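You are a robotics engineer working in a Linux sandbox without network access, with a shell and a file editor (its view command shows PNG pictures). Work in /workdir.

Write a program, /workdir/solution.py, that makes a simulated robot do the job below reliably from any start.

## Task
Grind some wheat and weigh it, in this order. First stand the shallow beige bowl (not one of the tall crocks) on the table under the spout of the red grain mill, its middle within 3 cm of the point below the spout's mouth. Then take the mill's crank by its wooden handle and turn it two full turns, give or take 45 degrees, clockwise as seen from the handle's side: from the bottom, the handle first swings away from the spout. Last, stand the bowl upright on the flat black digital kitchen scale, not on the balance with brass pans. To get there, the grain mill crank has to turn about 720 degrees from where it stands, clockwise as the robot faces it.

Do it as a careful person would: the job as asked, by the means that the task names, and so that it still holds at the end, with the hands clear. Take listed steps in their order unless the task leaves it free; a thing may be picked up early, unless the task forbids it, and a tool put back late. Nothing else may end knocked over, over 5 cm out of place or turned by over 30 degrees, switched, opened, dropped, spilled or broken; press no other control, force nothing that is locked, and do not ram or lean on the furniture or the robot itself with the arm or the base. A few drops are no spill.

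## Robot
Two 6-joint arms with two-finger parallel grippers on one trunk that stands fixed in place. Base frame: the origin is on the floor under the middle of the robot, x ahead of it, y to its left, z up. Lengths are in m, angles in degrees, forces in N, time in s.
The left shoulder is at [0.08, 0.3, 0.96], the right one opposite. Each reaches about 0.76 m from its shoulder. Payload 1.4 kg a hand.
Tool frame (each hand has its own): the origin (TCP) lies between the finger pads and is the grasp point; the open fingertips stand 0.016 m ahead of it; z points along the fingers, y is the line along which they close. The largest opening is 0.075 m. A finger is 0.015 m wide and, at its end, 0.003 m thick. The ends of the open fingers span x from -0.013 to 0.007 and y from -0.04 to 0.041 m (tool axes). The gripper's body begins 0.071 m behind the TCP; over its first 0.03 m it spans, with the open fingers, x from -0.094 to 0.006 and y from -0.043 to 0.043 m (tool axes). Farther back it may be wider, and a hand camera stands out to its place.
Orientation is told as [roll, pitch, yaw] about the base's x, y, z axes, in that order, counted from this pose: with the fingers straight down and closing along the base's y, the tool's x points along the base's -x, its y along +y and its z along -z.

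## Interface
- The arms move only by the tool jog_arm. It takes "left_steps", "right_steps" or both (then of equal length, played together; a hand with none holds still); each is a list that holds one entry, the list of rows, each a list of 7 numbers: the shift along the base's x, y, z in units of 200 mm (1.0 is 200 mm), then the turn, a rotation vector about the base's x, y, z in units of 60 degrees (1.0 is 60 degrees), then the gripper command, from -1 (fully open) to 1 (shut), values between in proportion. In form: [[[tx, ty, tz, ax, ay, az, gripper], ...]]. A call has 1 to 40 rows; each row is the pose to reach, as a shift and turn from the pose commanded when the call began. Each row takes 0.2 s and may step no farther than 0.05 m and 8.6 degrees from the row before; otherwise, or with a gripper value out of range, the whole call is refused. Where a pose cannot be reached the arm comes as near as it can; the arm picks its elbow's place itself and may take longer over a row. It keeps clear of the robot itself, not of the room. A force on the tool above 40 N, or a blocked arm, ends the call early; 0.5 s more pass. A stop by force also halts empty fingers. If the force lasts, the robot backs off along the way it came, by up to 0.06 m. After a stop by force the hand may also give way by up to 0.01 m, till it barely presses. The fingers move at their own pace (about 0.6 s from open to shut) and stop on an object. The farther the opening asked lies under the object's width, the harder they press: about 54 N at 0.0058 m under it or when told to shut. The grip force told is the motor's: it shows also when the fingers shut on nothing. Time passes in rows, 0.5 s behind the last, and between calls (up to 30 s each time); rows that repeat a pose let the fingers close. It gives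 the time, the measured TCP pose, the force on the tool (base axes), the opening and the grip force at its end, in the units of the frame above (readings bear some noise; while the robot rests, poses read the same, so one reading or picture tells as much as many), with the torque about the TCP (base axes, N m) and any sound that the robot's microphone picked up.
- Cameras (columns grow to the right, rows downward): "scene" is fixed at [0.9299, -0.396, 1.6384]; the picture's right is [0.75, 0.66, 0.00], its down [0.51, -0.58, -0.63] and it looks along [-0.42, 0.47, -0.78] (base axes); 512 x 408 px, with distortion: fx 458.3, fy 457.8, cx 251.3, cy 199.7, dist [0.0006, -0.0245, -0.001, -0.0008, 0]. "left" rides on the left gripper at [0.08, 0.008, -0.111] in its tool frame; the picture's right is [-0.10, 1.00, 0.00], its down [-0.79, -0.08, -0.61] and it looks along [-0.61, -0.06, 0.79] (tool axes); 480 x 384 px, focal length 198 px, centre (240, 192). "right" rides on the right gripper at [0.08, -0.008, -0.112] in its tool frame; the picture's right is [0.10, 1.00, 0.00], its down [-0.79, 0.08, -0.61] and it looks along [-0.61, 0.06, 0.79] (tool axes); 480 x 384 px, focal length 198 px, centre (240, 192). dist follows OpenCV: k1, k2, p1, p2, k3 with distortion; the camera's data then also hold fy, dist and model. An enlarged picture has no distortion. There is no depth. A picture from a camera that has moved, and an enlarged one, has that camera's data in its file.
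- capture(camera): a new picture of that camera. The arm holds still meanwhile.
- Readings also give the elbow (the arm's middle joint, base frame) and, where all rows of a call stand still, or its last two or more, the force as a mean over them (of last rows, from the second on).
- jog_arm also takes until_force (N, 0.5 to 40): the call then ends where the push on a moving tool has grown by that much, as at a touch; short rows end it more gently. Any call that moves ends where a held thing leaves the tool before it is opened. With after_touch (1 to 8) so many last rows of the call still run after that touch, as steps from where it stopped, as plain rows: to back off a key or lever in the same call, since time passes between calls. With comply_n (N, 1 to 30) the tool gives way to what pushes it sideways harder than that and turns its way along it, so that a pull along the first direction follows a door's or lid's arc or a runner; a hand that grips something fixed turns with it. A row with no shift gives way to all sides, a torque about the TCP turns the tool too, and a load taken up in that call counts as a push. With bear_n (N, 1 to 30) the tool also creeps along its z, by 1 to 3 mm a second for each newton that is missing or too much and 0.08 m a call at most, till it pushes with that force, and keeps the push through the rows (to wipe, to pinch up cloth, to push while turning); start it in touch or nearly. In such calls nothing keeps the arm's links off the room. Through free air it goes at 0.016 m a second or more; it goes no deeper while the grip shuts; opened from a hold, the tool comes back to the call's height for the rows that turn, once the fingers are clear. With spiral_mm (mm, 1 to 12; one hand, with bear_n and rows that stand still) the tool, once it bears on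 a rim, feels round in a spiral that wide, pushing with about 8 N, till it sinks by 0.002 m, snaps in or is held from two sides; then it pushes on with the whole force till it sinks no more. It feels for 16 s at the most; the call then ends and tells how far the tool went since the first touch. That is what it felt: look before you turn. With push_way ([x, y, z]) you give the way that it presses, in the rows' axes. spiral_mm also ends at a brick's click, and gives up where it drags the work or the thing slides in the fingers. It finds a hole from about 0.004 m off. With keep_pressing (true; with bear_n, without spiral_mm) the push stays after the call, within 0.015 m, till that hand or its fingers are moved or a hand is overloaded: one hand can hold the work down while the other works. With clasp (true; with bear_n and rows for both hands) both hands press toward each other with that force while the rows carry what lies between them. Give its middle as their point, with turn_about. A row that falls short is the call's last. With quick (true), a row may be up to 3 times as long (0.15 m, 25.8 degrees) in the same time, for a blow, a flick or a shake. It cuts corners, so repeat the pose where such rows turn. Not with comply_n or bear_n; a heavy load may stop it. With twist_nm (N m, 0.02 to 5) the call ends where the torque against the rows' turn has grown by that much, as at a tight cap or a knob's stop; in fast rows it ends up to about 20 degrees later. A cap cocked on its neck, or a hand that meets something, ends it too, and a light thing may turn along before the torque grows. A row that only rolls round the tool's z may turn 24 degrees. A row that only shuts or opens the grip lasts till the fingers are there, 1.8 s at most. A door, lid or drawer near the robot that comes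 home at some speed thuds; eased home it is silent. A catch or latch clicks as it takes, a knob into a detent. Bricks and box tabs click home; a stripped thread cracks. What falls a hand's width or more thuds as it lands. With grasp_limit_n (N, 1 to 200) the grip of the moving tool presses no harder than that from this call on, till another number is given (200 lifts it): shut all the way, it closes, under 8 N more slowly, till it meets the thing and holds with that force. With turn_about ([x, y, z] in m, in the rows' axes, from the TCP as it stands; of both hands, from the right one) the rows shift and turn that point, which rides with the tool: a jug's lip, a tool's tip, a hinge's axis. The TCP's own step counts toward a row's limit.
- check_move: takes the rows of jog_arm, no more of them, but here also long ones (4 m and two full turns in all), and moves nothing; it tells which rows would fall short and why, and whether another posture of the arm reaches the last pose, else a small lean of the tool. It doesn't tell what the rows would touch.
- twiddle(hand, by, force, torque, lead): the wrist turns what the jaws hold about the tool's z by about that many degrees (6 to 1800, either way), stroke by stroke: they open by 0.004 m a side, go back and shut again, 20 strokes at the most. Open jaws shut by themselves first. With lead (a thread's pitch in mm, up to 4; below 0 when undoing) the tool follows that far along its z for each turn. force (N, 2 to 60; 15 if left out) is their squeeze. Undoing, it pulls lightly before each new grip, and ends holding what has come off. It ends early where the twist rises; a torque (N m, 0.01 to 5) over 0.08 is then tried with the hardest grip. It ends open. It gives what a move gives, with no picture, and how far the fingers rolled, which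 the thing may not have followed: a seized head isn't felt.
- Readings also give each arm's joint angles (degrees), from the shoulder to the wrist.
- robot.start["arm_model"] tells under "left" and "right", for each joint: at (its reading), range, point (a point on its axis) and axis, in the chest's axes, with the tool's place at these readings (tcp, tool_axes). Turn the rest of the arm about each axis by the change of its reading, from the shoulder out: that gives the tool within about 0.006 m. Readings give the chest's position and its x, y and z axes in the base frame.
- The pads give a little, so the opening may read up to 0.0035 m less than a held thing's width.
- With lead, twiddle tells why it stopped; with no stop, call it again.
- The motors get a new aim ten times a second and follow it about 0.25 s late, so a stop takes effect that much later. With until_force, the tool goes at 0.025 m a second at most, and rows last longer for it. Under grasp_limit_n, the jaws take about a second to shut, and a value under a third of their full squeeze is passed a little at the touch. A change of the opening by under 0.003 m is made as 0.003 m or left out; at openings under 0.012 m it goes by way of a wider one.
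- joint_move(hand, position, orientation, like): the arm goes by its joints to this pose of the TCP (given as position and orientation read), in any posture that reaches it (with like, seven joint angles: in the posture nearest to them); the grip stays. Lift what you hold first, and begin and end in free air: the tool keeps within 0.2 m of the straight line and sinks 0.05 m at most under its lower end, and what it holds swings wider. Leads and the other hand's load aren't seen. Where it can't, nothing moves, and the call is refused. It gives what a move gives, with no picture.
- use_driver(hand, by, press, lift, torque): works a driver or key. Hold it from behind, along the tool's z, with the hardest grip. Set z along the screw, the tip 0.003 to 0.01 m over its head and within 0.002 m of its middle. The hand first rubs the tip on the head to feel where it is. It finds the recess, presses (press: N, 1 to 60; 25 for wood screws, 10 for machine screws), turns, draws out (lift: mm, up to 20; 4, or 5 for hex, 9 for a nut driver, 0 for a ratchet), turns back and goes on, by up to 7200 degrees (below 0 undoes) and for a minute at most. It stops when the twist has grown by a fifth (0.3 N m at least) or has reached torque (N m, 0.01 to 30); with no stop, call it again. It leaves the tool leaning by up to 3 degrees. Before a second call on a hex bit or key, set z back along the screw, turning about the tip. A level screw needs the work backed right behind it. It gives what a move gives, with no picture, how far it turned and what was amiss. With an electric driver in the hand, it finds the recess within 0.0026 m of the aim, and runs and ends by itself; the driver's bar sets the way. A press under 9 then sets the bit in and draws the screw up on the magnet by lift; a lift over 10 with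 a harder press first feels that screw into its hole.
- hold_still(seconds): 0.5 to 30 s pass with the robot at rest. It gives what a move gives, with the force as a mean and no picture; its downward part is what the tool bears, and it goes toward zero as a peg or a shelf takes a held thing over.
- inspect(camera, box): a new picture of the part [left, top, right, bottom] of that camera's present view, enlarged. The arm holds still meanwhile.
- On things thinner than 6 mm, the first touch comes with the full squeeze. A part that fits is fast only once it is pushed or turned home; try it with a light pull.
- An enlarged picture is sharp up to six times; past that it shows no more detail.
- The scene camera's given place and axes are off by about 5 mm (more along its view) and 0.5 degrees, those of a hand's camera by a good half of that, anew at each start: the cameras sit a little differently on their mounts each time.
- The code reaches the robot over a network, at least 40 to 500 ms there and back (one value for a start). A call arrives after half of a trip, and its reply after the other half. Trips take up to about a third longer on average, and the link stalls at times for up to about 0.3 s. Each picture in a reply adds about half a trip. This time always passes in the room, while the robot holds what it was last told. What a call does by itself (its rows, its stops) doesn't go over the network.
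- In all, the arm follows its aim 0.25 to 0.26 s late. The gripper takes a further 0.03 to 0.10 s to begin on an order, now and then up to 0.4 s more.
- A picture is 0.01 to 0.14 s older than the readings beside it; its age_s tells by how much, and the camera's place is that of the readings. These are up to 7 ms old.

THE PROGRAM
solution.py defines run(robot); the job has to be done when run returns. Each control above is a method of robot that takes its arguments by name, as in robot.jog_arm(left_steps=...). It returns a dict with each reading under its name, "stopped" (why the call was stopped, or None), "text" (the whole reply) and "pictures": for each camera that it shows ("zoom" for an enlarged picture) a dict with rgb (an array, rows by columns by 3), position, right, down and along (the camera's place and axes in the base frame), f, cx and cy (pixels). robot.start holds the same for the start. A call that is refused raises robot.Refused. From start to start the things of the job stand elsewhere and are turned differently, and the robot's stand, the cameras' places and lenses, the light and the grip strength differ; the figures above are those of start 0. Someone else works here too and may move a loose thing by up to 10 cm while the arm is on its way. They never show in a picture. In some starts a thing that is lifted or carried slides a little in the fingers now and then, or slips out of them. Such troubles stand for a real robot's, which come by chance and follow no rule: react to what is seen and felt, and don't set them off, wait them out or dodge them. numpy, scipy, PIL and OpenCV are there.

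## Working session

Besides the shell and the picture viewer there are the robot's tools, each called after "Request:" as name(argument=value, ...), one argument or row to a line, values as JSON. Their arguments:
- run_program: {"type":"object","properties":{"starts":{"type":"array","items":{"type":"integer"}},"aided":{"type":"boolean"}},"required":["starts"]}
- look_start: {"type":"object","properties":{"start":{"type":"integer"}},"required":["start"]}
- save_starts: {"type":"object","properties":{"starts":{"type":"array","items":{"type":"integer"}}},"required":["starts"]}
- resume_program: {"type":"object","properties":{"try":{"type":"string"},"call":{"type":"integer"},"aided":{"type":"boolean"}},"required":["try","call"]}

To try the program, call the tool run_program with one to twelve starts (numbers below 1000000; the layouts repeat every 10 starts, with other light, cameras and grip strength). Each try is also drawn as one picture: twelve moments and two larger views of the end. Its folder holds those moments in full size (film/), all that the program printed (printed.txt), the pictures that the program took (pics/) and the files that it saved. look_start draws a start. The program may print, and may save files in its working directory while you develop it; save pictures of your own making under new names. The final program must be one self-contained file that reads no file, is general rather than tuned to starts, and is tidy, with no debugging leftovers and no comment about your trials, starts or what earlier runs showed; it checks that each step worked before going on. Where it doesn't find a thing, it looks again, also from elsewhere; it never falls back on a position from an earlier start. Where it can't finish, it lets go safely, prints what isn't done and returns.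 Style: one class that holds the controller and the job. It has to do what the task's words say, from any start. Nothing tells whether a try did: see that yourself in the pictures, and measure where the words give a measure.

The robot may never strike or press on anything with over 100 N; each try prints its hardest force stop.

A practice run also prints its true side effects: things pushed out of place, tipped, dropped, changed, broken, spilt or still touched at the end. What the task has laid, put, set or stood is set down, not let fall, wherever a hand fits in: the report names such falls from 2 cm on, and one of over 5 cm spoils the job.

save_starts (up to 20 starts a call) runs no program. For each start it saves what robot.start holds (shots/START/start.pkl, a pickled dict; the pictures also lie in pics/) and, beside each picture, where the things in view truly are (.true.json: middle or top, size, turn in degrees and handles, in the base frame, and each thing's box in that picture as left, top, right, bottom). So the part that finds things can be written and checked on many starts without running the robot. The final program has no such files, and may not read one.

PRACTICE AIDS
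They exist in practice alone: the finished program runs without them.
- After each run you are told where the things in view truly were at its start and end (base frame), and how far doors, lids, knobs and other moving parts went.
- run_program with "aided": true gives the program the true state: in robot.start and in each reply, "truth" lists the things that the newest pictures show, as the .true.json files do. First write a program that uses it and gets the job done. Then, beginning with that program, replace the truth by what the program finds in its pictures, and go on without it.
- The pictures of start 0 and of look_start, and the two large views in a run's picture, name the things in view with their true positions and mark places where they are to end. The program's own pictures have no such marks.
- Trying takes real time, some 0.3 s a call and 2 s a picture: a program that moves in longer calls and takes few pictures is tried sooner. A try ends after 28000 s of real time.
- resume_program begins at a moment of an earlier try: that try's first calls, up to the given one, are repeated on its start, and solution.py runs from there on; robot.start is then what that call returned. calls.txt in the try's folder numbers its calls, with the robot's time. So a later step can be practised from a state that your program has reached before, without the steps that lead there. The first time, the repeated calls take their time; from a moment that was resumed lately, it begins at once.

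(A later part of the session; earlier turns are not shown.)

View /workdir/runs/027_start119/film.png

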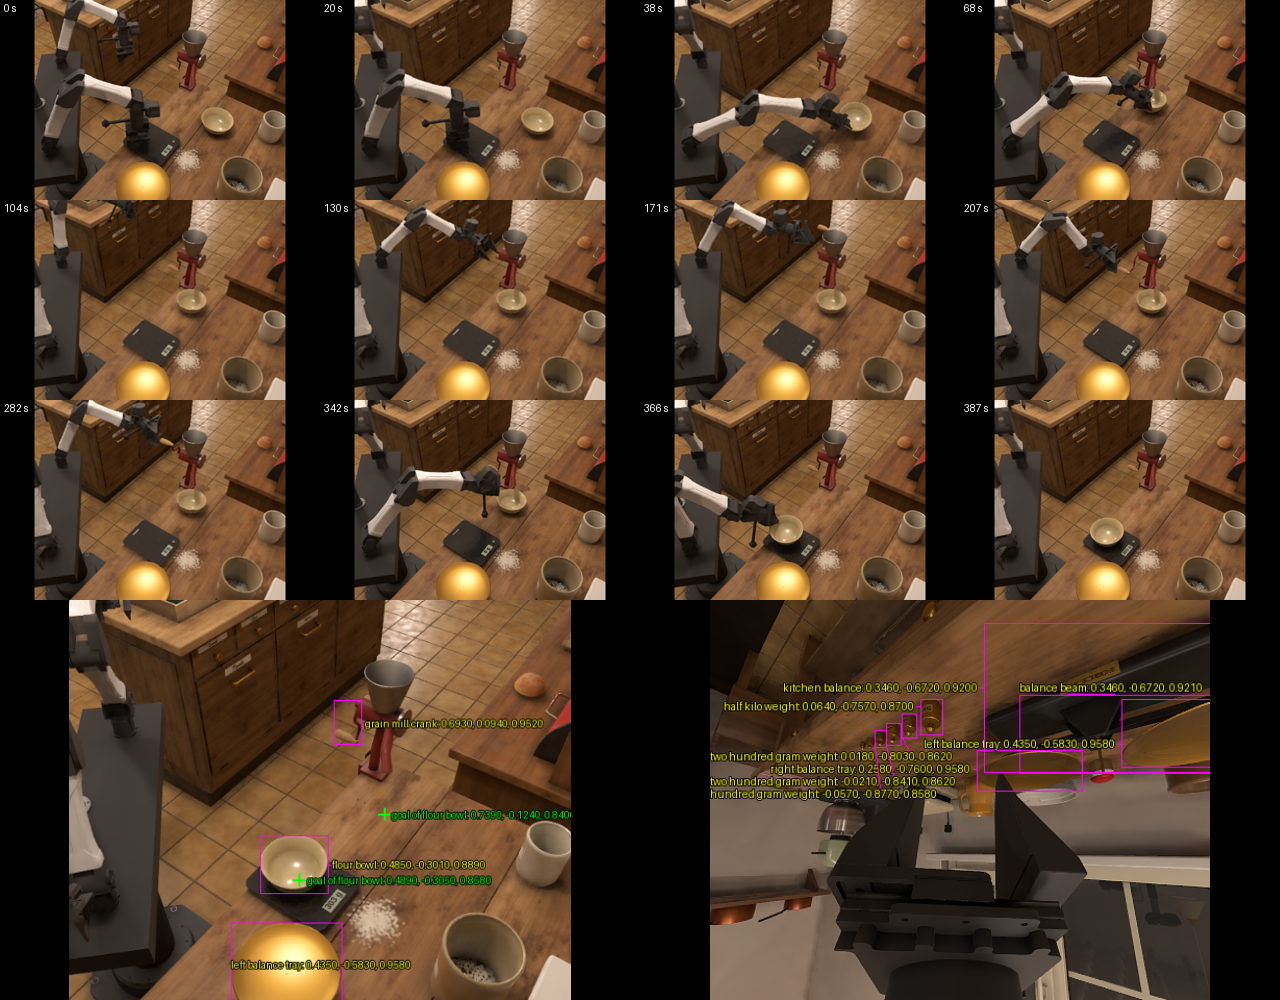

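View /workdir/runs/027_start114/film.png

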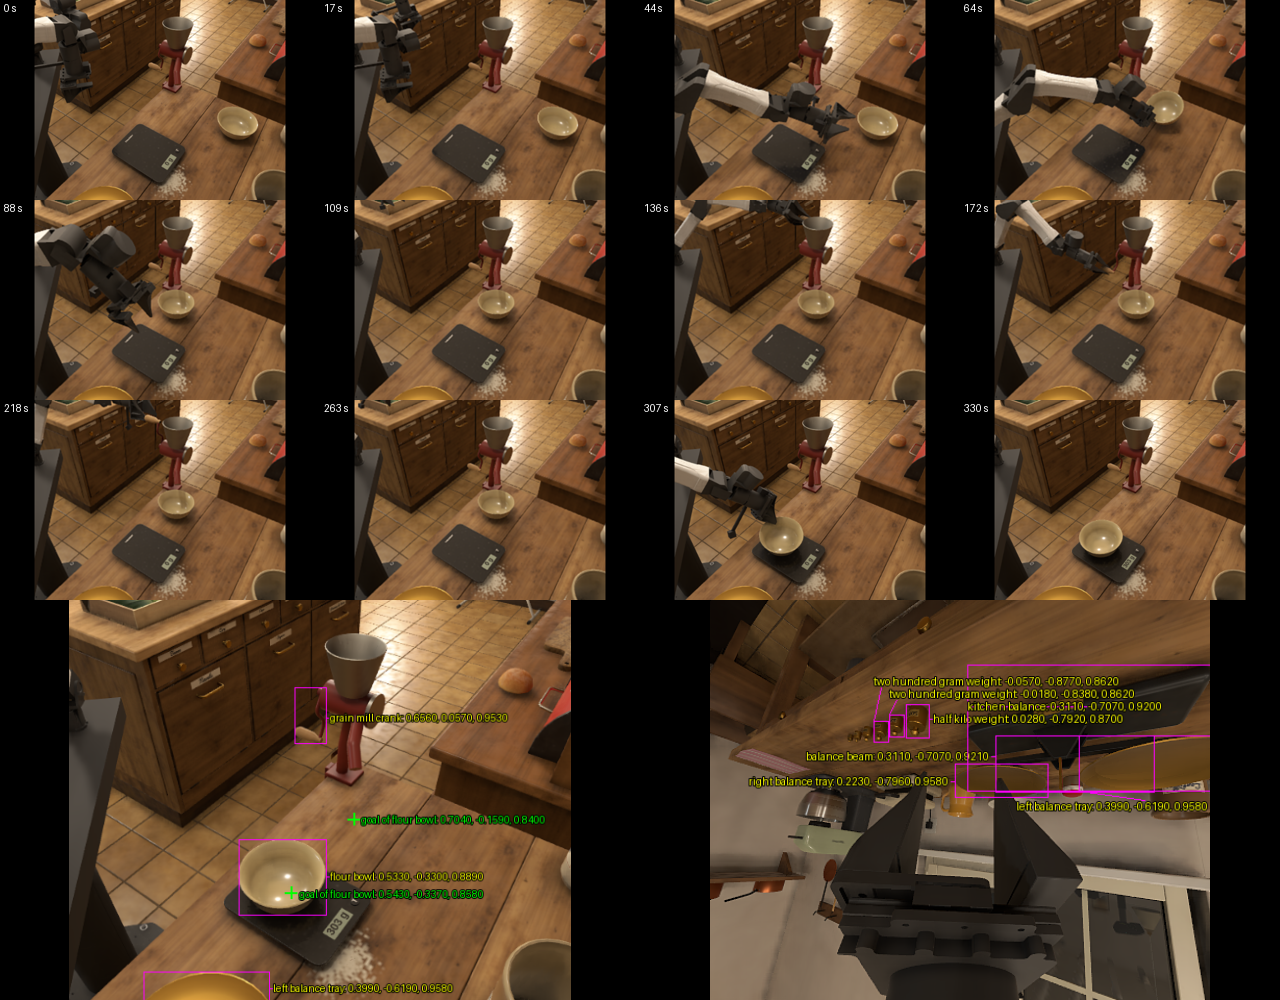

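View /workdir/runs/027_start111/film.png

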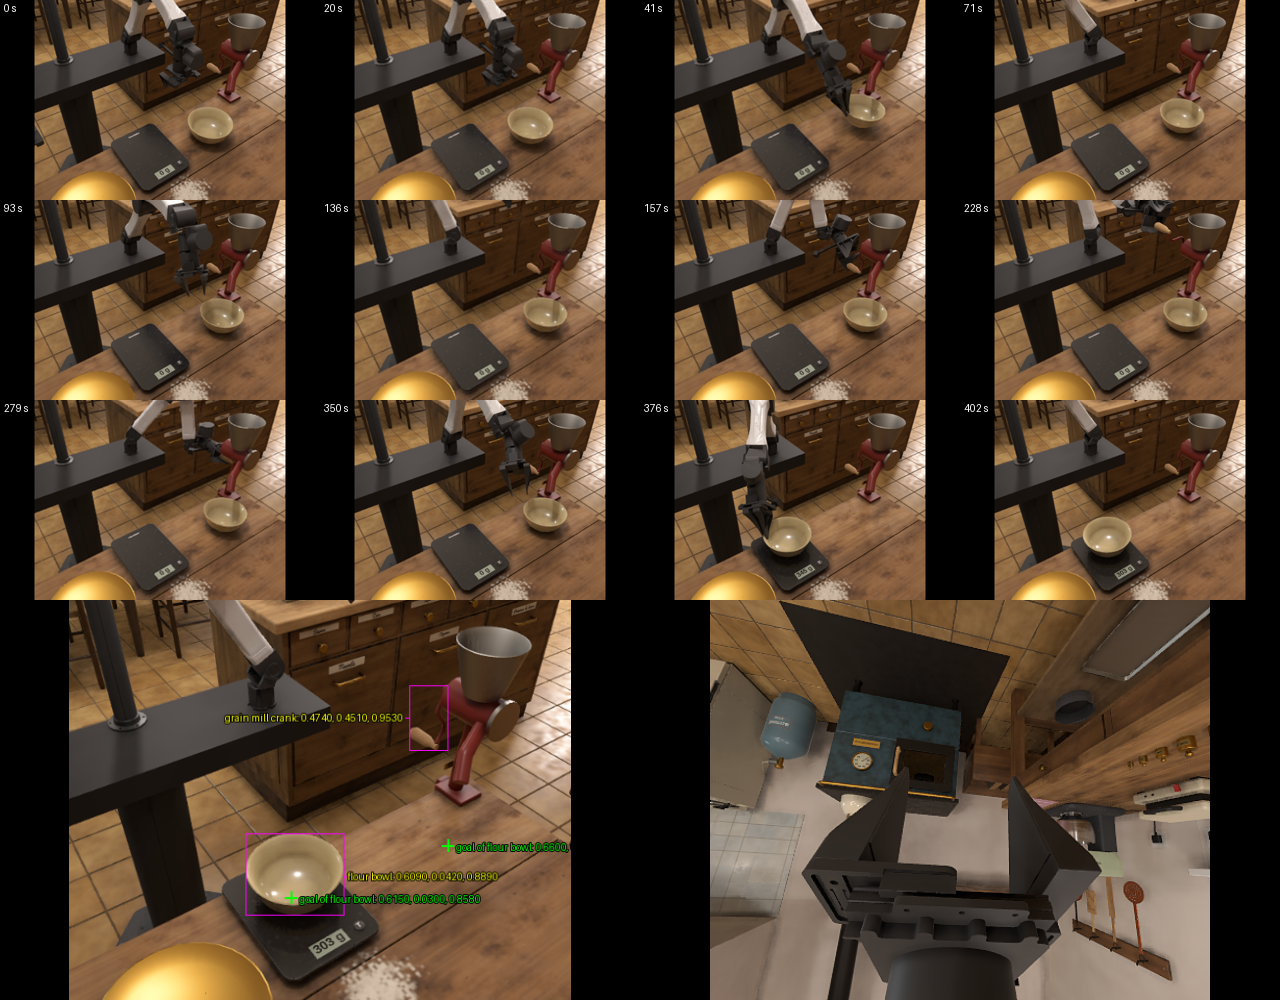

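View /workdir/runs/027_start113/film.png

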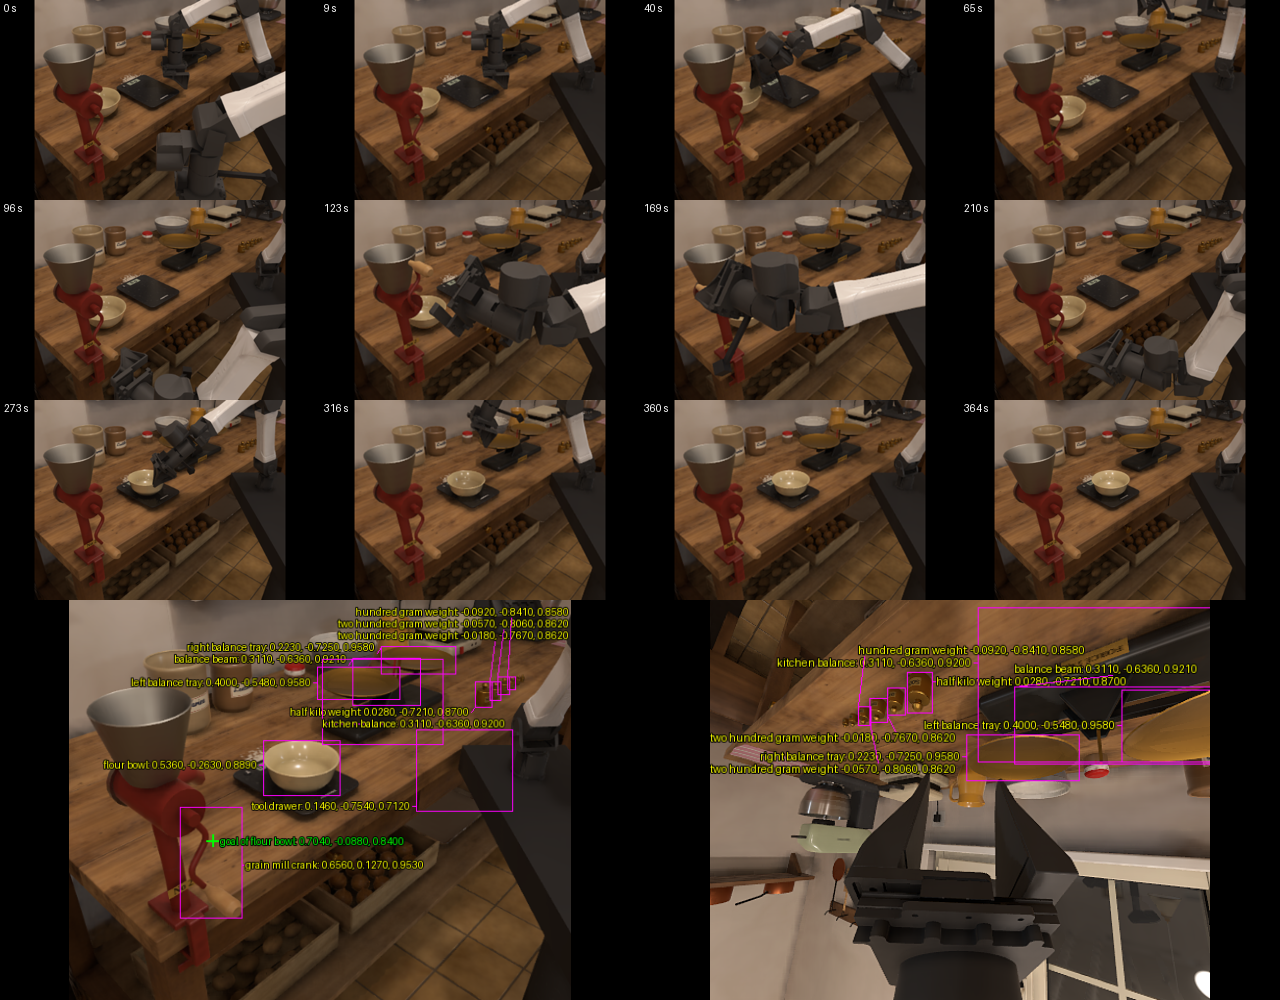

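View /workdir/runs/027_start115/film.png

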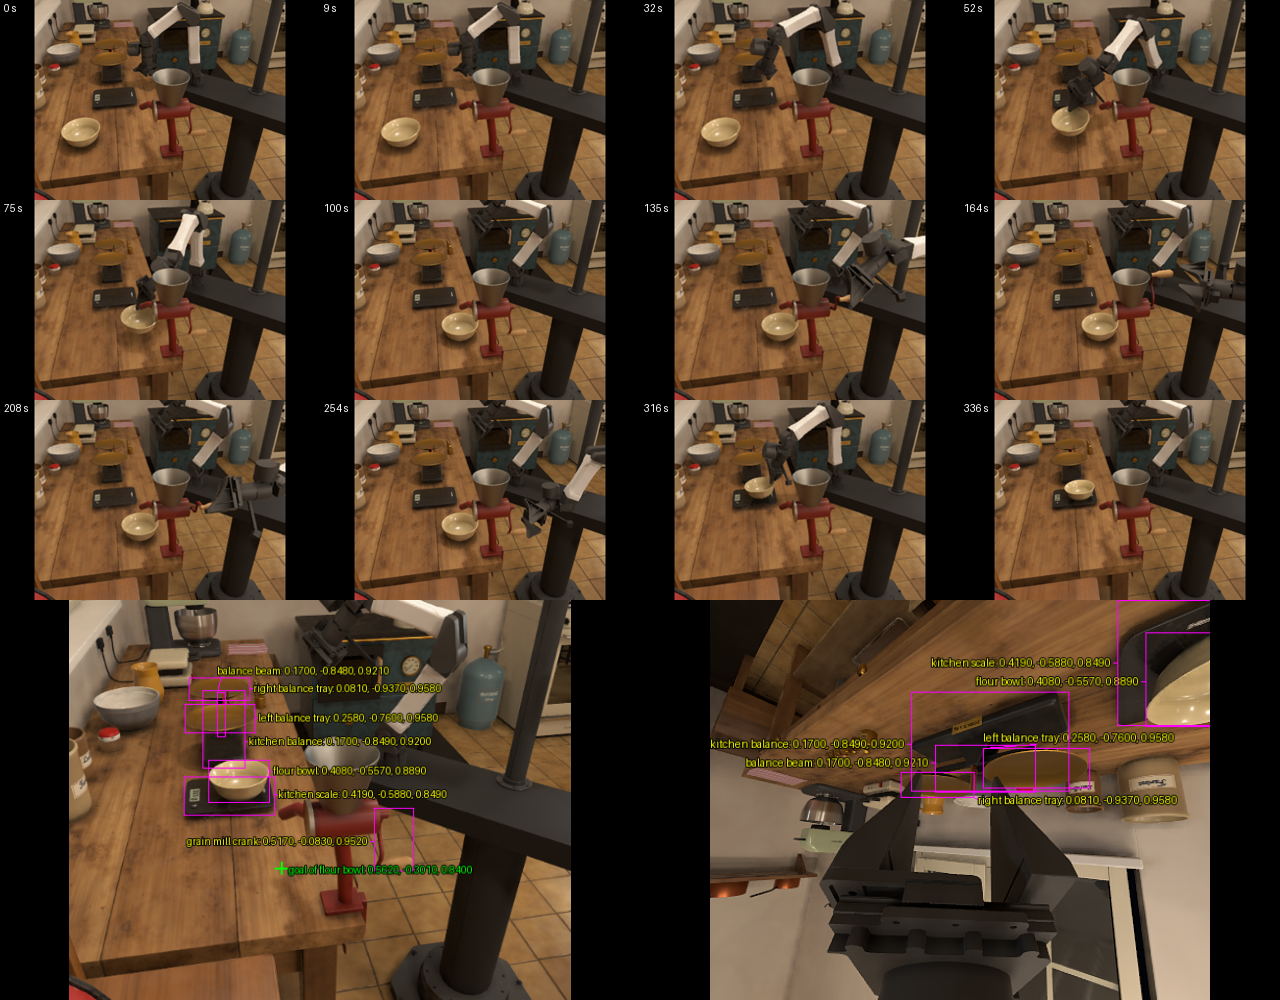

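```bash
cd /workdir; sed -n 300,640p solution.py
```

```text
    def read_joints(self, hand):
        return np.delete(self.reading[hand + "_joint angles"], 2) * DEG

    def truly(self, hand, read):
        """Where the hand is among the things when it is read at this pose."""
        shift, turn = self.error[hand]
        return shift @ read @ turn

    def as_read(self, hand, true):
        shift, turn = self.error[hand]
        return np.linalg.inv(shift) @ true @ turn.T

    def balls(self, hand, joints, opening):
        """Centres and radii of balls that cover the arm; the last nine are its links."""
        pose, (shoulder, elbow, wrist, knuckle, motor) = self.forward(hand, joints)
        tool = [(-0.044, 0, z, 0.031) for z in (-0.1, -0.135, -0.17)]
        tool += [(x, y, -0.068, 0.016) for x in (-0.082, -0.044, -0.006) for y in (-0.03, 0, 0.03)]
        tool += [(0.085, 0, -0.115, 0.018), (0.045, 0, -0.12, 0.01), (0.01, 0, -0.12, 0.01),
                 (-0.082, 0, -0.09, 0.016)]
        finger = [(x, 0.018, -0.049, 0.011) for x in (-0.086, -0.058, -0.03, -0.002)]
        finger += [(-0.035, 0.008, -0.024, 0.008), (0, 0.008, -0.02, 0.008),
                   (-0.014, 0.003, -0.002, 0.005), (0.002, 0.001, 0.011, 0.006)]
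        tool += [(x, s * (y + opening / 2), z, r) for x, y, z, r in finger for s in (1, -1)]
        tool = np.array(tool)
        links = [motor, (wrist + motor) / 2, wrist, shoulder + 0.7 * (elbow - shoulder)]
        links += [elbow + (wrist - elbow) * part for part in (0, 0.2, 0.4, 0.6, 0.8)]
        centres = [carried(self.truly(hand, pose), tool[:, :3]),
                   np.stack(links, -2) + self.error[hand][0][:3, 3]]
        radii = np.r_[tool[:, 3], 0.038, 0.035, 0.04, 0.035, 0.05, 0.045, 0.04, 0.035, 0.035]
        return np.concatenate(centres, -2), radii

    def present_balls(self, hand):
        return self.balls(hand, self.read_joints(hand), self.opening[hand])

    # ------------------------------------------------------------------ seeing

    @staticmethod
    def project(picture, points):
        """Pixels of points in the base frame; those behind the camera land far outside."""
        ray = points - picture["position"]
        depth = np.maximum(ray @ picture["along"], 1e-3)
        x, y = ray @ picture["right"] / depth, ray @ picture["down"] / depth
        k1, k2, p1, p2, k3 = picture.get("dist", np.zeros(5))
        square = np.minimum(x * x + y * y, 1)
        gain = 1 + square * (k1 + square * (k2 + square * k3))
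        u = x * gain + 2 * p1 * x * y + p2 * (square + 2 * x * x)
        v = y * gain + 2 * p2 * x * y + p1 * (square + 2 * y * y)
        pixels = np.stack([picture["cx"] + picture["f"] * u,
                           picture["cy"] + picture.get("fy", picture["f"]) * v], -1)
        return np.where(depth[..., None] > 0.02, np.clip(pixels, -1e4, 1e4), -1e4)

    @staticmethod
    def sample(plane, pixels):
        """A picture's values at pixels, zero outside it."""
        flat = pixels.reshape(-1, 2).astype(np.float32)
        grid = np.resize(flat, (len(flat) // 512 + 1, 512, 2))
        values = cv2.remap(plane, grid, None, cv2.INTER_LINEAR)
        values = values.reshape((-1,) + plane.shape[2:])[:len(flat)]
        return values.reshape(pixels.shape[:-1] + plane.shape[2:])

    @staticmethod
    def prepared(picture):
        """The picture with planes for finding edges, and with maps of the things' colours."""
        rgb = cv2.GaussianBlur(np.asarray(picture["rgb"], np.float32), (0, 0), 1.0)
        red, green, blue = np.moveaxis(np.log(rgb + 8), 2, 0)
        redness, yellowness, light = red - green, green - blue, (red + green + blue) / 3
        return dict(picture, planes=np.dstack([0.4 * light, 1.5 * redness, yellowness]),
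                    mill=ramp(redness - yellowness, 0.05, 0.3),
                    bowl=(ramp(redness, 0.33, 0.22) * ramp(yellowness, 0.2, 0.3)
                          * ramp(yellowness, 0.7, 0.55)),
                    scale=ramp(redness + yellowness, 0.62, 0.42) * ramp(light, 5.0, 4.65),
                    brass=ramp(yellowness - redness, 0.35, 0.55))

    def picture(self, camera):
        """A new picture, with the camera put where it is believed to be."""
        picture = self.prepared(self.robot.capture(camera=camera)["pictures"][camera])
        if camera == "scene":
            return dict(picture, position=picture["position"] + self.scene_shift)
        change = self.whereabouts(camera) @ np.linalg.inv(self.read_pose(camera))
        axes = {name: change[:3, :3] @ picture[name] for name in ("right", "down", "along")}
        picture.update(axes, position=carried(change, picture["position"]), hand=camera)
        return dict(picture, gripper=self.gripper_mask(picture, camera, self.whereabouts(camera)))

    def gripper_mask(self, picture, hand, pose):
        """Where a hand's camera sees its own gripper."""
        finger = FINGER + self.reading[hand + "_grip_width"] / 2 * LEFT
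        mask = np.zeros(picture["rgb"].shape[:2], np.float32)
        for part in (PALM, finger, finger * [1, -1, 1]):
            self.paint(mask, self.project(picture, carried(pose, part)), 1)
        return cv2.dilate(mask, np.ones((9, 9)))

    @staticmethod
    def paint(canvas, pixels, value):
        cv2.fillConvexPoly(canvas, cv2.convexHull(np.round(pixels).astype(np.int32)), value)

    @staticmethod
    def cone_outline(cones, eye, spacing):
        """Points on the cones' edges as seen from the eye, the edges' ways, and ways outward."""
        parts = []
        for start, end, radii, circles in cones:
            ends = np.array([start, end], float)
            length = np.linalg.norm(ends[1] - ends[0])
            axis = (ends[1] - ends[0]) / length
            along = (eye - ends[0]) @ axis
            toward = eye - ends[0] - along * axis
            cosine = (radii[0] + (radii[1] - radii[0]) * along / length) / np.linalg.norm(toward)
            toward = unit(toward)
            aside = np.cross(axis, toward)
            for sign in (1, -1) if abs(cosine) < 1 else ():
                out = cosine * toward + sign * np.sqrt(1 - cosine ** 2) * aside
                first, last = ends + np.outer(radii, out)
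                count = int(length / spacing) + 1
                points = first + np.outer((np.arange(count) + 0.5) / count, last - first)
                parts.append(np.broadcast_arrays(points, unit(last - first), out))
            for centre, radius, shows in zip(ends, radii, circles):
                if shows:
                    out = ring(1, 0, max(12, int(2 * np.pi * radius / spacing)))
                    out = out @ np.array([toward, aside, axis])
                    parts.append((centre + radius * out, np.cross(axis, out), out))
        return np.concatenate(parts, 1)

    @staticmethod
    def hull_outline(surface, eye, spacing):
        """As cone_outline, for the silhouette of a convex thing given by points on its surface."""
        along = unit(surface.mean(0) - eye)
        aside = unit(np.cross(along, [0.01, 0, 1]))
        rays = (surface - eye) @ np.array([aside, np.cross(along, aside), along]).T
        hull = cv2.convexHull(np.float32(rays[:, :2] / rays[:, 2:]), returnPoints=False)[:, 0]
        loop = surface[np.r_[hull, hull[0]]]
        length = np.r_[0, np.linalg.norm(np.diff(loop, axis=0), axis=1).cumsum()]
        points = np.column_stack([np.interp(np.arange(0, length[-1], spacing), length, column)
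                                  for column in loop.T])
        ways = unit(np.roll(points, -1, 0) - np.roll(points, 1, 0))
        return np.array([points, ways, unit(points - surface.mean(0))])

    def edges(self, name, eye, crank):
        """A thing's edges as in cone_outline, in its own frame, and which are the crank's."""
        if name == "mill":
            parts = [self.hull_outline(corners(*box), eye, 0.004) for box in MILL_CLAMP]
            parts += [self.cone_outline(cones, eye, 0.004) for cones in (MILL, crank)]
        elif name == "bowl":
            rim = ring(BOWL_RADIUS, BOWL_HEIGHT - 0.001, 90)
            out = unit(rim * [1, 1, 0])
            near = ((eye - rim) * (out - WALL_LEAN * UP)).sum(1) > 0.03
            parts = [self.hull_outline(BOWL_SURFACE, eye, 0.005),
                     np.array([rim, np.cross(UP, out), out])[:, near]]
        else:
            parts = [self.hull_outline(SCALE_SURFACE, eye, 0.005)]
        points, ways, outward = np.concatenate(parts, 1)
        moving = np.arange(len(points)) >= len(points) - parts[-1].shape[1] * (name == "mill")
        return points, ways, outward, moving

    def outline(self, picture, name, pose, crank_angle, anywhere=False):
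        """A thing's edges that the camera can see: points in the thing's frame, their pixels,
        the outward normals there, which points are the crank's, and the share that is in view."""
        eye = local(pose, picture["position"])
        crank = placed(turned(AHEAD, crank_angle), CRANK)
        points, ways, outward, moving = self.edges(name, eye, crank)
        steps = np.r_[0:0.02:0.004, 0.02:0.26:0.012] / 0.26
        sight = (eye - points) * np.minimum(1, 0.26 / np.linalg.norm(eye - points, axis=1))[:, None]
        rays = points[:, None] + sight[:, None] * steps[:, None]
        facing = np.ones(len(points), bool)
        if name == "mill":
            gaps = [box_gap(rays, *box) for box in MILL_CLAMP + [TABLE]]
            facing = np.min(gaps + [cone_gap(rays, MILL + crank)], (0, 2)) > -0.0007
        world, rays = carried(pose, points), carried(pose, rays)
        pixels = self.project(picture, world)
        seen = facing & ((pixels > 4) & (pixels < np.array(picture["rgb"].shape[1::-1]) - 5)).all(1)
        if name != "mill":
            seen &= cone_gap(local(self.things["mill"], rays), MILL).min(1) > 0.002
        if name == "scale":
            seen &= self.sample(picture["brass"], pixels) < 0.5
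            if "bowl" in self.things:
                seen &= cone_gap(local(self.things["bowl"], rays), BOWL_BULK).min(1) > 0.004
        seen = facing if anywhere else seen & ~self.hidden(picture, world, pixels)
        tangent = unit(self.project(picture, carried(pose, points + 1e-4 * ways)) - pixels)
        normal = tangent[:, ::-1] * [1, -1]
        away = self.project(picture, carried(pose, points + 1e-4 * outward)) - pixels
        normal *= np.where((normal * away).sum(1) < 0, -1, 1)[:, None]
        share = seen.sum() / max(facing.sum(), 1)
        return points[seen], pixels[seen], normal[seen], moving[seen], share

    def hidden(self, picture, points, pixels):
        """Which points the robot hides from the camera."""
        hidden = np.zeros(len(points), bool)
        if "gripper" in picture:
            hidden |= self.sample(picture["gripper"], pixels) > 0
        for hand in SIDES:
            if hand != picture.get("hand"):
                centres, radii = self.present_balls(hand)
                hidden |= shadowed(points, picture["position"], centres, radii + 0.008)
        return hidden

    def find_edges(self, picture, pixels, normals, reach):
        """How far along each normal the nearest clear edge lies, and how clear it is."""
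        steps = np.arange(-reach - 2.0, reach + 2.5)
        lines = pixels[:, None] + normals[:, None] * steps[:, None]
        profile = self.sample(picture["planes"], lines)
        slope = np.linalg.norm(profile[:, 2:] - profile[:, :-2], axis=2)
        steps = steps[1:-1]
        liking = np.minimum(slope, 0.12 + 0.2 * slope) * np.exp(-0.5 * (steps / reach) ** 2)
        best = np.clip(liking.argmax(1), 1, len(steps) - 2)
        before, peak, after = (slope[np.arange(len(best)), best + k] for k in (-1, 0, 1))
        fine = 0.5 * (before - after) / np.minimum(before - 2 * peak + after, -1e-6)
        return steps[best] + np.clip(fine, -1, 1), peak

    def fit(self, picture, name, guess, spread, about=None, step=None):
        """Fit a thing's outline to the picture by a step from the guess: a shift, a turn and a
        turn of the crank, each likely within its spread. Gives the share of edges that match,
        and the step."""
        step = np.zeros(7) if step is None else step
        match = 0.0
        for reach in (8, 6, 4, 3, 2):
            start = step[6]
            points, pixels, normals, moving, share = self.outline(
                picture, name, stepped(guess, step, about), self.crank_angle + start)
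            if share < 0.25:
                return 0.0, step
            distance, strength = self.find_edges(picture, pixels, normals, reach)
            found = pixels + normals * distance[:, None]
            match = np.mean((abs(distance) < 1.3) & (strength > 0.045))

            def misfit(trial):
                cranked = carried(turned(AHEAD, trial[6] - start), points)
                moved = np.where(moving[:, None], cranked, points)
                drawn = self.project(picture, carried(stepped(guess, trial, about), moved))
                miss = ((drawn - found) * normals).sum(1) / max(1.0, reach / 3)
                tamed = np.sign(miss) * np.sqrt(np.log1p(miss ** 2))
                return np.r_[0.7 * tamed * np.minimum(strength / 0.08, 1), trial / spread]

            step = least_squares(misfit, step, x_scale=spread, max_nfev=5).x
        return match, step

    def on_table(self, points):
        """Whether points lie over the table, to whose corner the mill is clamped."""
        inward = local(self.things["mill"], points)
        return (inward[..., 0] > 0.03) & (inward[..., 0] < TABLE_DEPTH) & (inward[..., 1] < 0.03)

    def mill_overlaps(self, picture, poses):
        """How well the mill's red parts, drawn at each pose, cover what is red in the picture."""
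        parts = [corners(*MILL_CLAMP[0])] + [cone_points(cone) for cone in MILL + CRANK[3:]]
        red = [1] + [int(cone not in (MILL_CAP, HOPPER)) for cone in MILL] + [1] * 3
        middles = np.array([part.mean(0) for part in parts])
        bounds = np.cumsum([0] + [len(part) for part in parts])
        drawings = self.project(picture, carried(poses, np.concatenate(parts)))
        overlaps = []
        for pose, pixels in zip(poses, drawings):
            canvas = np.zeros_like(picture["mill"])
            distances = np.linalg.norm(middles - local(pose, picture["position"]), axis=1)
            for k in np.argsort(-distances):
                self.paint(canvas, pixels[bounds[k]:bounds[k + 1]], red[k])
            overlaps.append(np.vdot(canvas, picture["mill"]) - 0.5 * cv2.countNonZero(canvas))
        return np.array(overlaps)

    def colour_score(self, picture, name, poses):
        """How much more of its colour there is within a thing at each pose than around it.

        The bowl may cover a part of the scale, and it is lighter than the table."""
        inside, outside = (self.project(picture, carried(poses, probes)) for probes in PROBES[name])
        within, around = (self.sample(picture[name], pixels).mean(-1)
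                          for pixels in (inside, outside))
        if name == "scale" and "bowl" in self.things:
            cover = np.zeros_like(picture[name])
            self.paint(cover, self.project(picture, carried(self.things["bowl"], BOWL_SURFACE)), 1)
            within = within / (1 - 0.75 * self.sample(cover, inside).mean(-1))
        if name == "bowl":
            light, ground = (np.median(self.sample(picture["planes"], pixels)[..., 0], -1)
                             for pixels in (inside, outside))
            return (within - around) * ramp(light - ground, -0.05, 0.08)
        return within - around

    def guesses(self, picture, name):
        """A few upright poses within reach at which the picture has the thing's colours."""
        height = TABLE_HEIGHT + AXLE_HEIGHT * (name == "mill")
        yaws = {"mill": range(-100, 101, 8), "bowl": [0], "scale": range(0, 180, 10)}[name]
        places = np.mgrid[0:1.1:0.008, -1.1:1.1:0.008, height:height + 1].reshape(3, -1).T
        places = places[np.hypot(places[:, 0] - 0.06, abs(places[:, 1]) - 0.3) < 1.0]
        if name != "mill":
            places = places[self.on_table(places)]
        nearby = cv2.dilate(picture[name], np.ones((25, 25)))
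        middles = self.project(picture, places + PROBES[name][0].mean(0) * UP)
        places = places[self.sample(nearby, middles) > 0.7]
        if len(places) == 0:
            return []
        poses = shifted(places) @ turned(UP, np.array(yaws) * DEG)[:, None]
        scores = np.array([self.colour_score(picture, name, row) for row in poses])
        poses = poses.reshape(-1, 4, 4)[np.argsort(-scores, axis=None)[:1200]]
        if name == "mill":
            poses = poses[np.argsort(-self.mill_overlaps(picture, poses))]
        guesses = []
        while len(guesses) < 5 and len(poses):
            guesses.append(poses[0])
            poses = poses[(np.linalg.norm(poses[:, :3, 3] - poses[0, :3, 3], axis=1) > 0.025)
                          | (poses[:, :3, 0] @ poses[0, :3, 0] < np.cos(12 * DEG))]
        return guesses

    def floor_below(self, places):
        """The height of what a bowl would stand on at these places: the scale or the table."""
        if "scale" not in self.things:
            return TABLE_HEIGHT
        over = (abs(local(self.things["scale"], places))[..., :2] < SCALE_CORNER[:2]).all(-1)
        return TABLE_HEIGHT + SCALE_CORNER[2] * over

    def by_display(self, picture, scale):
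        """The scale's pose with x toward its pale display, or None if neither end shows one."""
        both = scale @ turned(UP, np.array([0, np.pi]))
        paleness = picture["planes"] @ np.float32([1, -2, 0])
        ends, body = (self.sample(paleness, self.project(picture, points)) for points in
                      (carried(both, SCALE_DISPLAY), carried(scale, PROBES["scale"][0])))
        contrast = np.median(ends, 1) - np.median(body[body != 0])
        return both[contrast.argmax()] if contrast.max() > 0.28 else None

    def locate(self, picture, name, near=None, tilt=0.5 * DEG):
        """Look for a thing in the picture, near a pose or anywhere, and note where it is."""
        tilt, needed = (max(tilt, 3 * DEG), 0.8) if "hand" in picture else (tilt, 0.7)
        spread = np.array([0.02, 0.02, 0.015, tilt, tilt, 10 * DEG, 2 * DEG])
        best, pose, rise = 0, None, 0
        for guess in self.guesses(picture, name) if near is None else [near]:
            match, step = self.fit(picture, name, guess, spread)
            fitted = stepped(guess, step) if match > needed and abs(step[2]) < 0.05 else None
            if fitted is not None and name == "scale" and near is None:
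                fitted = self.by_display(picture, fitted)
            colour = 0 if fitted is None else self.colour_score(picture, name, fitted)
            if colour > 0.15 and match + colour > best:
                best, pose, rise = match + colour, fitted, step[2]
        if pose is None:
            return False
        place, sight = pose[:3, 3], pose[:3, 3] - picture["position"]
        heading = turned(UP, np.arctan2(pose[1, 0], pose[0, 0]))
        if name == "mill":
            self.scene_shift = self.scene_shift - rise * UP * ("hand" not in picture)
            pose = shifted(place - rise * UP) @ heading
        elif name == "scale":
            pose = shifted(place + sight * (TABLE_HEIGHT - place[2]) / sight[2]) @ heading
        elif pose[2, 2] > np.cos(8 * DEG):
            pose = shifted(place + sight * (self.floor_below(place) - place[2]) / sight[2])
        self.things[name] = pose
        return True

    def crank_match(self, picture, mill, angle):
        """How many more of the crank's edges are in the picture at this angle than are missing."""
```

```bash
cd /workdir; sed -n 640,945p solution.py
```

```text
        """How many more of the crank's edges are in the picture at this angle than are missing."""
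        _, pixels, normals, moving, _ = self.outline(picture, "mill", mill, angle)
        if not moving.any():
            return 0
        distance, strength = self.find_edges(picture, pixels[moving], normals[moving], 3)
        return (2 * np.exp(-0.5 * (distance / 1.5) ** 2) * ramp(strength, 0.03, 0.08) - 0.8).sum()

    def rough_steps(self, picture, name, spread):
        """A few different steps from a thing's expected pose that roughly line up its outline."""
        pose, eye = self.things[name], picture["position"]
        points, _, normals, moving, _ = self.outline(
            picture, name, pose, self.crank_angle, anywhere=True)
        points, normals = carried(pose, points[~moving][::2]) - eye, normals[~moving][::2]
        layers = np.dstack([picture[name], picture["planes"]])
        steps, noise = np.zeros((1, 6)), 1.2 * spread
        for width in (6, 5, 4, 3, 2.5):
            planes = cv2.GaussianBlur(layers, (0, 0), width / 2.5)
            steps = np.resize(steps, (2400, 6)) + noise * self.random.normal(size=(2400, 6))
            moves = shifted(eye + steps[:, :3]) @ turned(steps[:, 3:])
            pixels = self.project(picture, carried(moves, points))
            contrast = (self.sample(planes, pixels - width * normals)
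                        - self.sample(planes, pixels + width * normals))
            sharpness = np.minimum(np.linalg.norm(contrast[..., 1:], axis=-1), 0.2)
            in_view = self.sample(1 - picture["gripper"], pixels)
            evidence = (in_view * (contrast[..., 0] + 2 * sharpness - 0.25)).mean(1)
            best = np.argsort(0.003 * ((steps / spread) ** 2).sum(1) - evidence)[:120]
            steps, pixels, noise = steps[best], pixels[best], 0.055 * width * spread
        chosen = []
        while len(chosen) < 3 and len(steps):
            chosen.append(np.r_[steps[0], 0])
            apart = np.linalg.norm(pixels - pixels[0], axis=-1).mean(1) > 4
            steps, pixels = steps[apart], pixels[apart]
        return chosen

    def measure(self, picture, name, doubt):
        """Fit a thing near where the hand's camera should see it: the match and the step."""
        pose, eye = self.things[name], picture["position"]
        spread = doubt * np.array([0.015, 0.015, 0.012, 3 * DEG, 3 * DEG, 3 * DEG, 30 * DEG])
        fits = []
        for step in self.rough_steps(picture, name, spread[:6]):
            fits.append(self.fit(picture, name, pose, spread, eye, step))
            step = fits[-1][1].copy()
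            if name == "mill":
                step[6] = self.crank_turn(picture, stepped(pose, step, eye))
            fits.append(self.fit(picture, name, pose, spread, eye, step))
        return max(fits, key=lambda fit: fit[0] - 0.003 * ((fit[1] / spread) ** 2).sum())

    def crank_turn(self, picture, mill):
        """How far the picture shows the crank turned from its last known angle."""
        return max(np.arange(-60, 61, 3) * DEG, key=lambda turn: (
            self.crank_match(picture, mill, self.crank_angle + turn) - 12 * turn ** 2))

    def correct(self, hand, name, doubt=1.0):
        """Look at a thing with the hand's camera and learn from it where the hand truly is."""
        picture = self.picture(hand)
        match, step = self.measure(picture, name, doubt)
        read = self.read_pose(hand)
        seen = stepped(self.things[name], step, picture["position"])
        true = self.things[name] @ np.linalg.inv(seen) @ self.truly(hand, read)
        shift = shifted(true[:3, 3] - read[:3, 3])
        if match < 0.63 or np.linalg.norm(shift[:3, 3]) > 0.045:
            return False
        self.looked.add(hand)
        self.crank_angle += step[6]
        self.error[hand] = shift, np.linalg.inv(shift @ read) @ true
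        return True

    # ------------------------------------------------------------------ room to move

    def room(self, points, ignore=()):
        """How far points are from the robot's trunk, the furniture and the things."""
        gaps = [box_gap(points, *box) for box in TRUNK]
        if "mill" in self.things:
            inward = local(self.things["mill"], points)
            crank = [] if "crank" in ignore else placed(turned(AHEAD, self.crank_angle), CRANK)
            table = [] if "table" in ignore else [TABLE]
            boxes = MILL_CLAMP + SURROUNDINGS + self.beyond_scale + table
            gaps += [cone_gap(inward, MILL + crank)] + [box_gap(inward, *box) for box in boxes]
        if "scale" in self.things and "scale" not in ignore:
            gaps.append(box_gap(local(self.things["scale"], points), -SCALE_CORNER, SCALE_CORNER))
        if "bowl" in self.things and "bowl" not in ignore:
            gaps.append(cone_gap(local(self.things["bowl"], points), BOWL_BULK))
        return np.min(gaps, 0)

    def clearance(self, hand, joints, opening, ignore=()):
        """The arm's balls, and how far the centre of each is from the room and its own shoulder."""
        centres, radii = self.balls(hand, joints, opening)
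        gaps = self.room(centres, ignore)
        own = cone_gap(centres[..., :-6, :] * [1, SIDES[hand], 1], SHOULDER)
        gaps[..., :-6] = np.minimum(gaps[..., :-6], own)
        return centres, radii, gaps

    def ease(self, hand, poses, opening, ignore=()):
        """How easily the hand reaches each pose: 1 with room to spare, 0 or less not at all.

        A pose just beyond reach keeps a little ease, for the cameras may have misjudged it."""
        joints, slack = self.inverse(hand, self.as_read(hand, poses))
        margin = np.minimum(joints - JOINT_LOW, JOINT_HIGH - joints).min(-1)
        reach = np.maximum(slack / 0.025, (slack + 0.015) / 0.18)
        ease = np.clip(np.minimum(margin / (15 * DEG), reach), -1, 1)
        centres, radii, gaps = self.clearance(hand, joints[ease > 0], opening, ignore)
        gaps = np.minimum(gaps, box_gap(centres * [1, -SIDES[hand], 1], *PARKED_ARM)) - radii
        ease[ease > 0] = np.minimum(ease[ease > 0], gaps.min(-1) / 0.03)
        return ease

    def route(self, hand, goal):
        """Joint angles along a way to the goal that keeps clear of everything, or None."""
        others, their_radii = self.present_balls(OTHER[hand])

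        def survey(joints):
            centres, radii, gaps = self.clearance(hand, joints, self.opening[hand])
            apart = cdist(centres.reshape(-1, 3), others) - their_radii - 0.02
            return centres, np.minimum(gaps, apart.min(1).reshape(gaps.shape)) - radii

        ends = np.array([self.read_joints(hand), goal])
        end_centres, end_gaps = survey(ends)

        def free(joints):
            centres, gaps = survey(joints)
            gone = np.linalg.norm(centres[:, None] - end_centres, axis=-1)
            return (gaps > np.minimum(0.04, (end_gaps + 0.25 * gone).min(1)) - 0.004).all(1)

        for count in (0, 300, 900):
            parts = np.clip(self.random.uniform(-0.4, 1.4, (count, 1)), 0, 1)
            noise = self.random.normal(size=(count, 6)) * self.random.uniform(0.05, 0.7, (count, 1))
            nodes = np.clip(ends[0] + parts * (goal - ends[0]) + noise,
                            JOINT_LOW + 3 * DEG, JOINT_HIGH - 3 * DEG)
            way = self.shortest_way(np.r_[ends, nodes[free(nodes)]], free)
            if way is not None:
                return way
        return None

    @staticmethod
    def shortest_way(nodes, free):
        """A free way from the first posture to the second, by way of the others, or None."""
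        def leg(a, b):
            length = np.linalg.norm((nodes[b] - nodes[a]) * JOINT_LEVER)
            return np.linspace(nodes[a], nodes[b], int(length / 0.015) + 2)

        costs = cdist(nodes * JOINT_LEVER, nodes * JOINT_LEVER) ** 1.6 + 1e-9
        checked = np.zeros(costs.shape, bool)
        for _ in range(150):
            total, before = dijkstra(costs, indices=1, return_predecessors=True)
            if np.isinf(total[0]):
                break
            chain = [0]
            while chain[-1] != 1:
                chain.append(before[chain[-1]])
            for a, b in zip(chain, chain[1:]):
                if not checked[a, b] and not free(leg(a, b)).all():
                    costs[a, b] = costs[b, a] = np.inf
                checked[a, b] = checked[b, a] = True
            if np.isfinite(costs[chain[:-1], chain[1:]]).all():
                way = []
                while len(chain) > 1:
                    skip = next(k for k in range(len(chain) - 1, 0, -1)
                                if k == 1 or free(leg(chain[0], chain[k])).all())
                    way.append(leg(chain[0], chain[skip]))
                    chain = chain[skip:]
                return np.concatenate(way)
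        return None

    # ------------------------------------------------------------------ moving

    def play(self, hand, poses, pace=0.02):
        """Aim the hand at these poses, as read, one after another. False if it was stopped."""
        self.parked.discard(hand)
        grip = 1 - 2 * self.opening[hand] / WIDE_OPEN
        way = [self.aim[hand]]
        for pose in poses:
            start, step = way[-1], difference(way[-1], pose)
            shift, turn = np.linalg.norm(step.reshape(2, 3), axis=1)
            count = int(max(shift / pace, turn / (7 * DEG))) + 1
            way += [stepped(start, step * (k + 1) / count) for k in range(count)]
        for first in range(1, len(way), 24):
            part = way[first:first + 24]
            rows = [(difference(self.aim[hand], pose) / ROW_UNITS).tolist() + [grip]
                    for pose in part]
            self.reading = self.robot.jog_arm(**{hand + "_steps": [rows]})
            self.aim[hand] = part[-1]
            if self.reading["stopped"] or any("out of reach" in key for key in self.reading):
                self.aim[hand], self.lead[hand] = self.read_pose(hand), np.zeros(6)
                return False
        return True

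    def move(self, hand, poses, pace=0.02):
        """Lead the hand through true poses, or as near to them as it reaches.

        Each joint is aimed ahead on its way by about as much as friction holds it back."""
        poses = self.as_read(hand, np.array(poses))
        steps = np.diff(self.inverse(hand, poses)[0], axis=0, prepend=[self.read_joints(hand)])
        joints = self.inverse(hand, np.array([stepped(pose, self.lead[hand]) for pose in poses]))[0]
        joints += JOINT_FRICTION * np.clip(steps / (0.15 * DEG), -1, 1)
        aims = self.forward(hand, np.clip(joints, JOINT_LOW, JOINT_HIGH))[0]
        return self.play(hand, aims, pace)

    def whereabouts(self, hand):
        return self.truly(hand, self.read_pose(hand))

    def settle(self, hand, pose, within=0.004):
        """Aim past a true pose by as much as the soft joints fall short of it. False if
        the hand stays far off, or if something holds the empty hand aside."""
        for attempt in range(4):
            miss = difference(self.read_pose(hand), self.as_read(hand, pose))
            far = max(np.linalg.norm(miss[:3]), 0.1 * np.linalg.norm(miss[3:]))
            strain = np.linalg.norm(difference(self.read_pose(hand), self.aim[hand])[:2])
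            if far > 0.035 or self.opening[hand] > 0 and strain > 0.018:
                return False
            if far < within or attempt == 3:
                return far < 0.012
            self.lead[hand] = self.lead[hand] + 0.8 * miss
            if not self.move(hand, [pose]):
                return False

    def relax(self, hand):
        """Aim at where the hand is, so that it pushes on nothing."""
        self.lead[hand] = np.zeros(6)
        self.play(hand, [self.read_pose(hand)])

    def grip(self, hand, opening):
        self.opening[hand] = opening
        self.play(hand, [self.aim[hand]])

    def travel(self, hand, joints):
        """Take the empty hand through free air to a posture."""
        way = self.route(hand, joints)
        self.lead[hand] = np.zeros(6)
        return way is not None and self.play(hand, self.forward(hand, way[1:])[0], pace=0.03)

    def go(self, hand, pose, opening):
        """Take the empty hand to a true pose, with the other one out of the way."""
        self.park(OTHER[hand])
        if self.opening[hand] != opening:
            self.grip(hand, opening)
        return self.travel(hand, self.inverse(hand, self.as_read(hand, pose))[0])

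    def park(self, hand):
        """Fold the arm up at its own side, where it hides least from the scene camera."""
        if hand in self.parked:
            return
        centres, radii = self.balls(hand, PARKING, WIDE_OPEN)
        costs = 0.2 * PARKING[:, 0] - 30 * np.minimum((self.room(centres) - radii).min(1), 0.06)
        if "mill" in self.things:
            places = [self.place("mill")] + [pose[:3, 3] for pose in self.things.values()]
            points = np.concatenate([place + ring(0.09, 0.02, 8) for place in places])
            eye = self.robot.start["pictures"]["scene"]["position"]
            costs += [5 * shadowed(points, eye, balls, radii + 0.02).mean() for balls in centres]
        if any(self.travel(hand, joints) for joints in PARKING[np.argsort(costs)[:3]]):
            self.parked.add(hand)

    # ------------------------------------------------------------------ finding the things

    def spot(self, picture, name):
        """Look for a thing where it last was, then anywhere, and for a bowl that lies aslant."""
        return (name in self.things and self.locate(picture, name, self.things[name])
                or self.locate(picture, name)
                or name == "bowl" and self.locate(picture, name, tilt=12 * DEG))

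    def find(self, *names):
        """Find things with the scene camera, again with the arms folded, then with the hands'."""
        missing = list(names)
        views = [("scene", None)] * 2 + [(hand, joints) for joints in LOOKOUTS for hand in SIDES]
        for index, (camera, joints) in enumerate(views):
            for hand in SIDES if index else ():
                if hand != camera:
                    self.park(hand)
            if joints is not None and not self.travel(camera, joints):
                continue
            picture = self.picture(camera)
            missing = [name for name in missing if not self.spot(picture, name)]
            if not missing:
                return
        raise RuntimeError("the " + missing[0] + " is nowhere to be seen")

    def stays(self, name, within=0.02):
        """False if the scene camera shows that a loose thing is no longer where it was."""
        before = self.things[name]
        if self.spot(self.picture("scene"), name):
            if np.linalg.norm(difference(before, self.things[name])[:3]) > within:
                return False
        self.things[name] = before
        return True

    # ------------------------------------------------------------------ the bowl

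    def bowl_way(self, end):
        """Poses of the bowl from where it is to a place, high enough to pass over the scale."""
        places = np.linspace(self.things["bowl"][:3, 3], end, 24)
        places[:, 2] = TABLE_HEIGHT + CARRYING_HEIGHT
        return np.r_[[self.things["bowl"]], shifted(places), [shifted(end)]]

    def pinch_ease(self, hand, bowl, tipping=0.0):
        """The ease of the pinches of a standing bowl up to some tipping, with coming and going."""
        poses = bowl @ PINCHES[TIPPINGS <= tipping]
        ease = np.minimum(*(self.ease(hand, near, PINCH_OPENING, ["bowl"])
                            for near in (poses, off_the_rim(poses))))
        return np.minimum(ease, ease * TIPPING_EASE[:len(ease)])

    def needed_tipping(self):
        """The tipping of the easiest pinch of the bowl where it stands."""
        eases = [self.pinch_ease(hand, self.things["bowl"], np.inf) for hand in SIDES]
        return TIPPINGS[np.max(eases, 0).argmax()]

    def plan_carry(self, hand, way, tipping=0.0, held=None):
        """The least ease on a way, and the best pinch at each of its poses, after a held one."""
        count = np.count_nonzero(TIPPINGS <= tipping)
```

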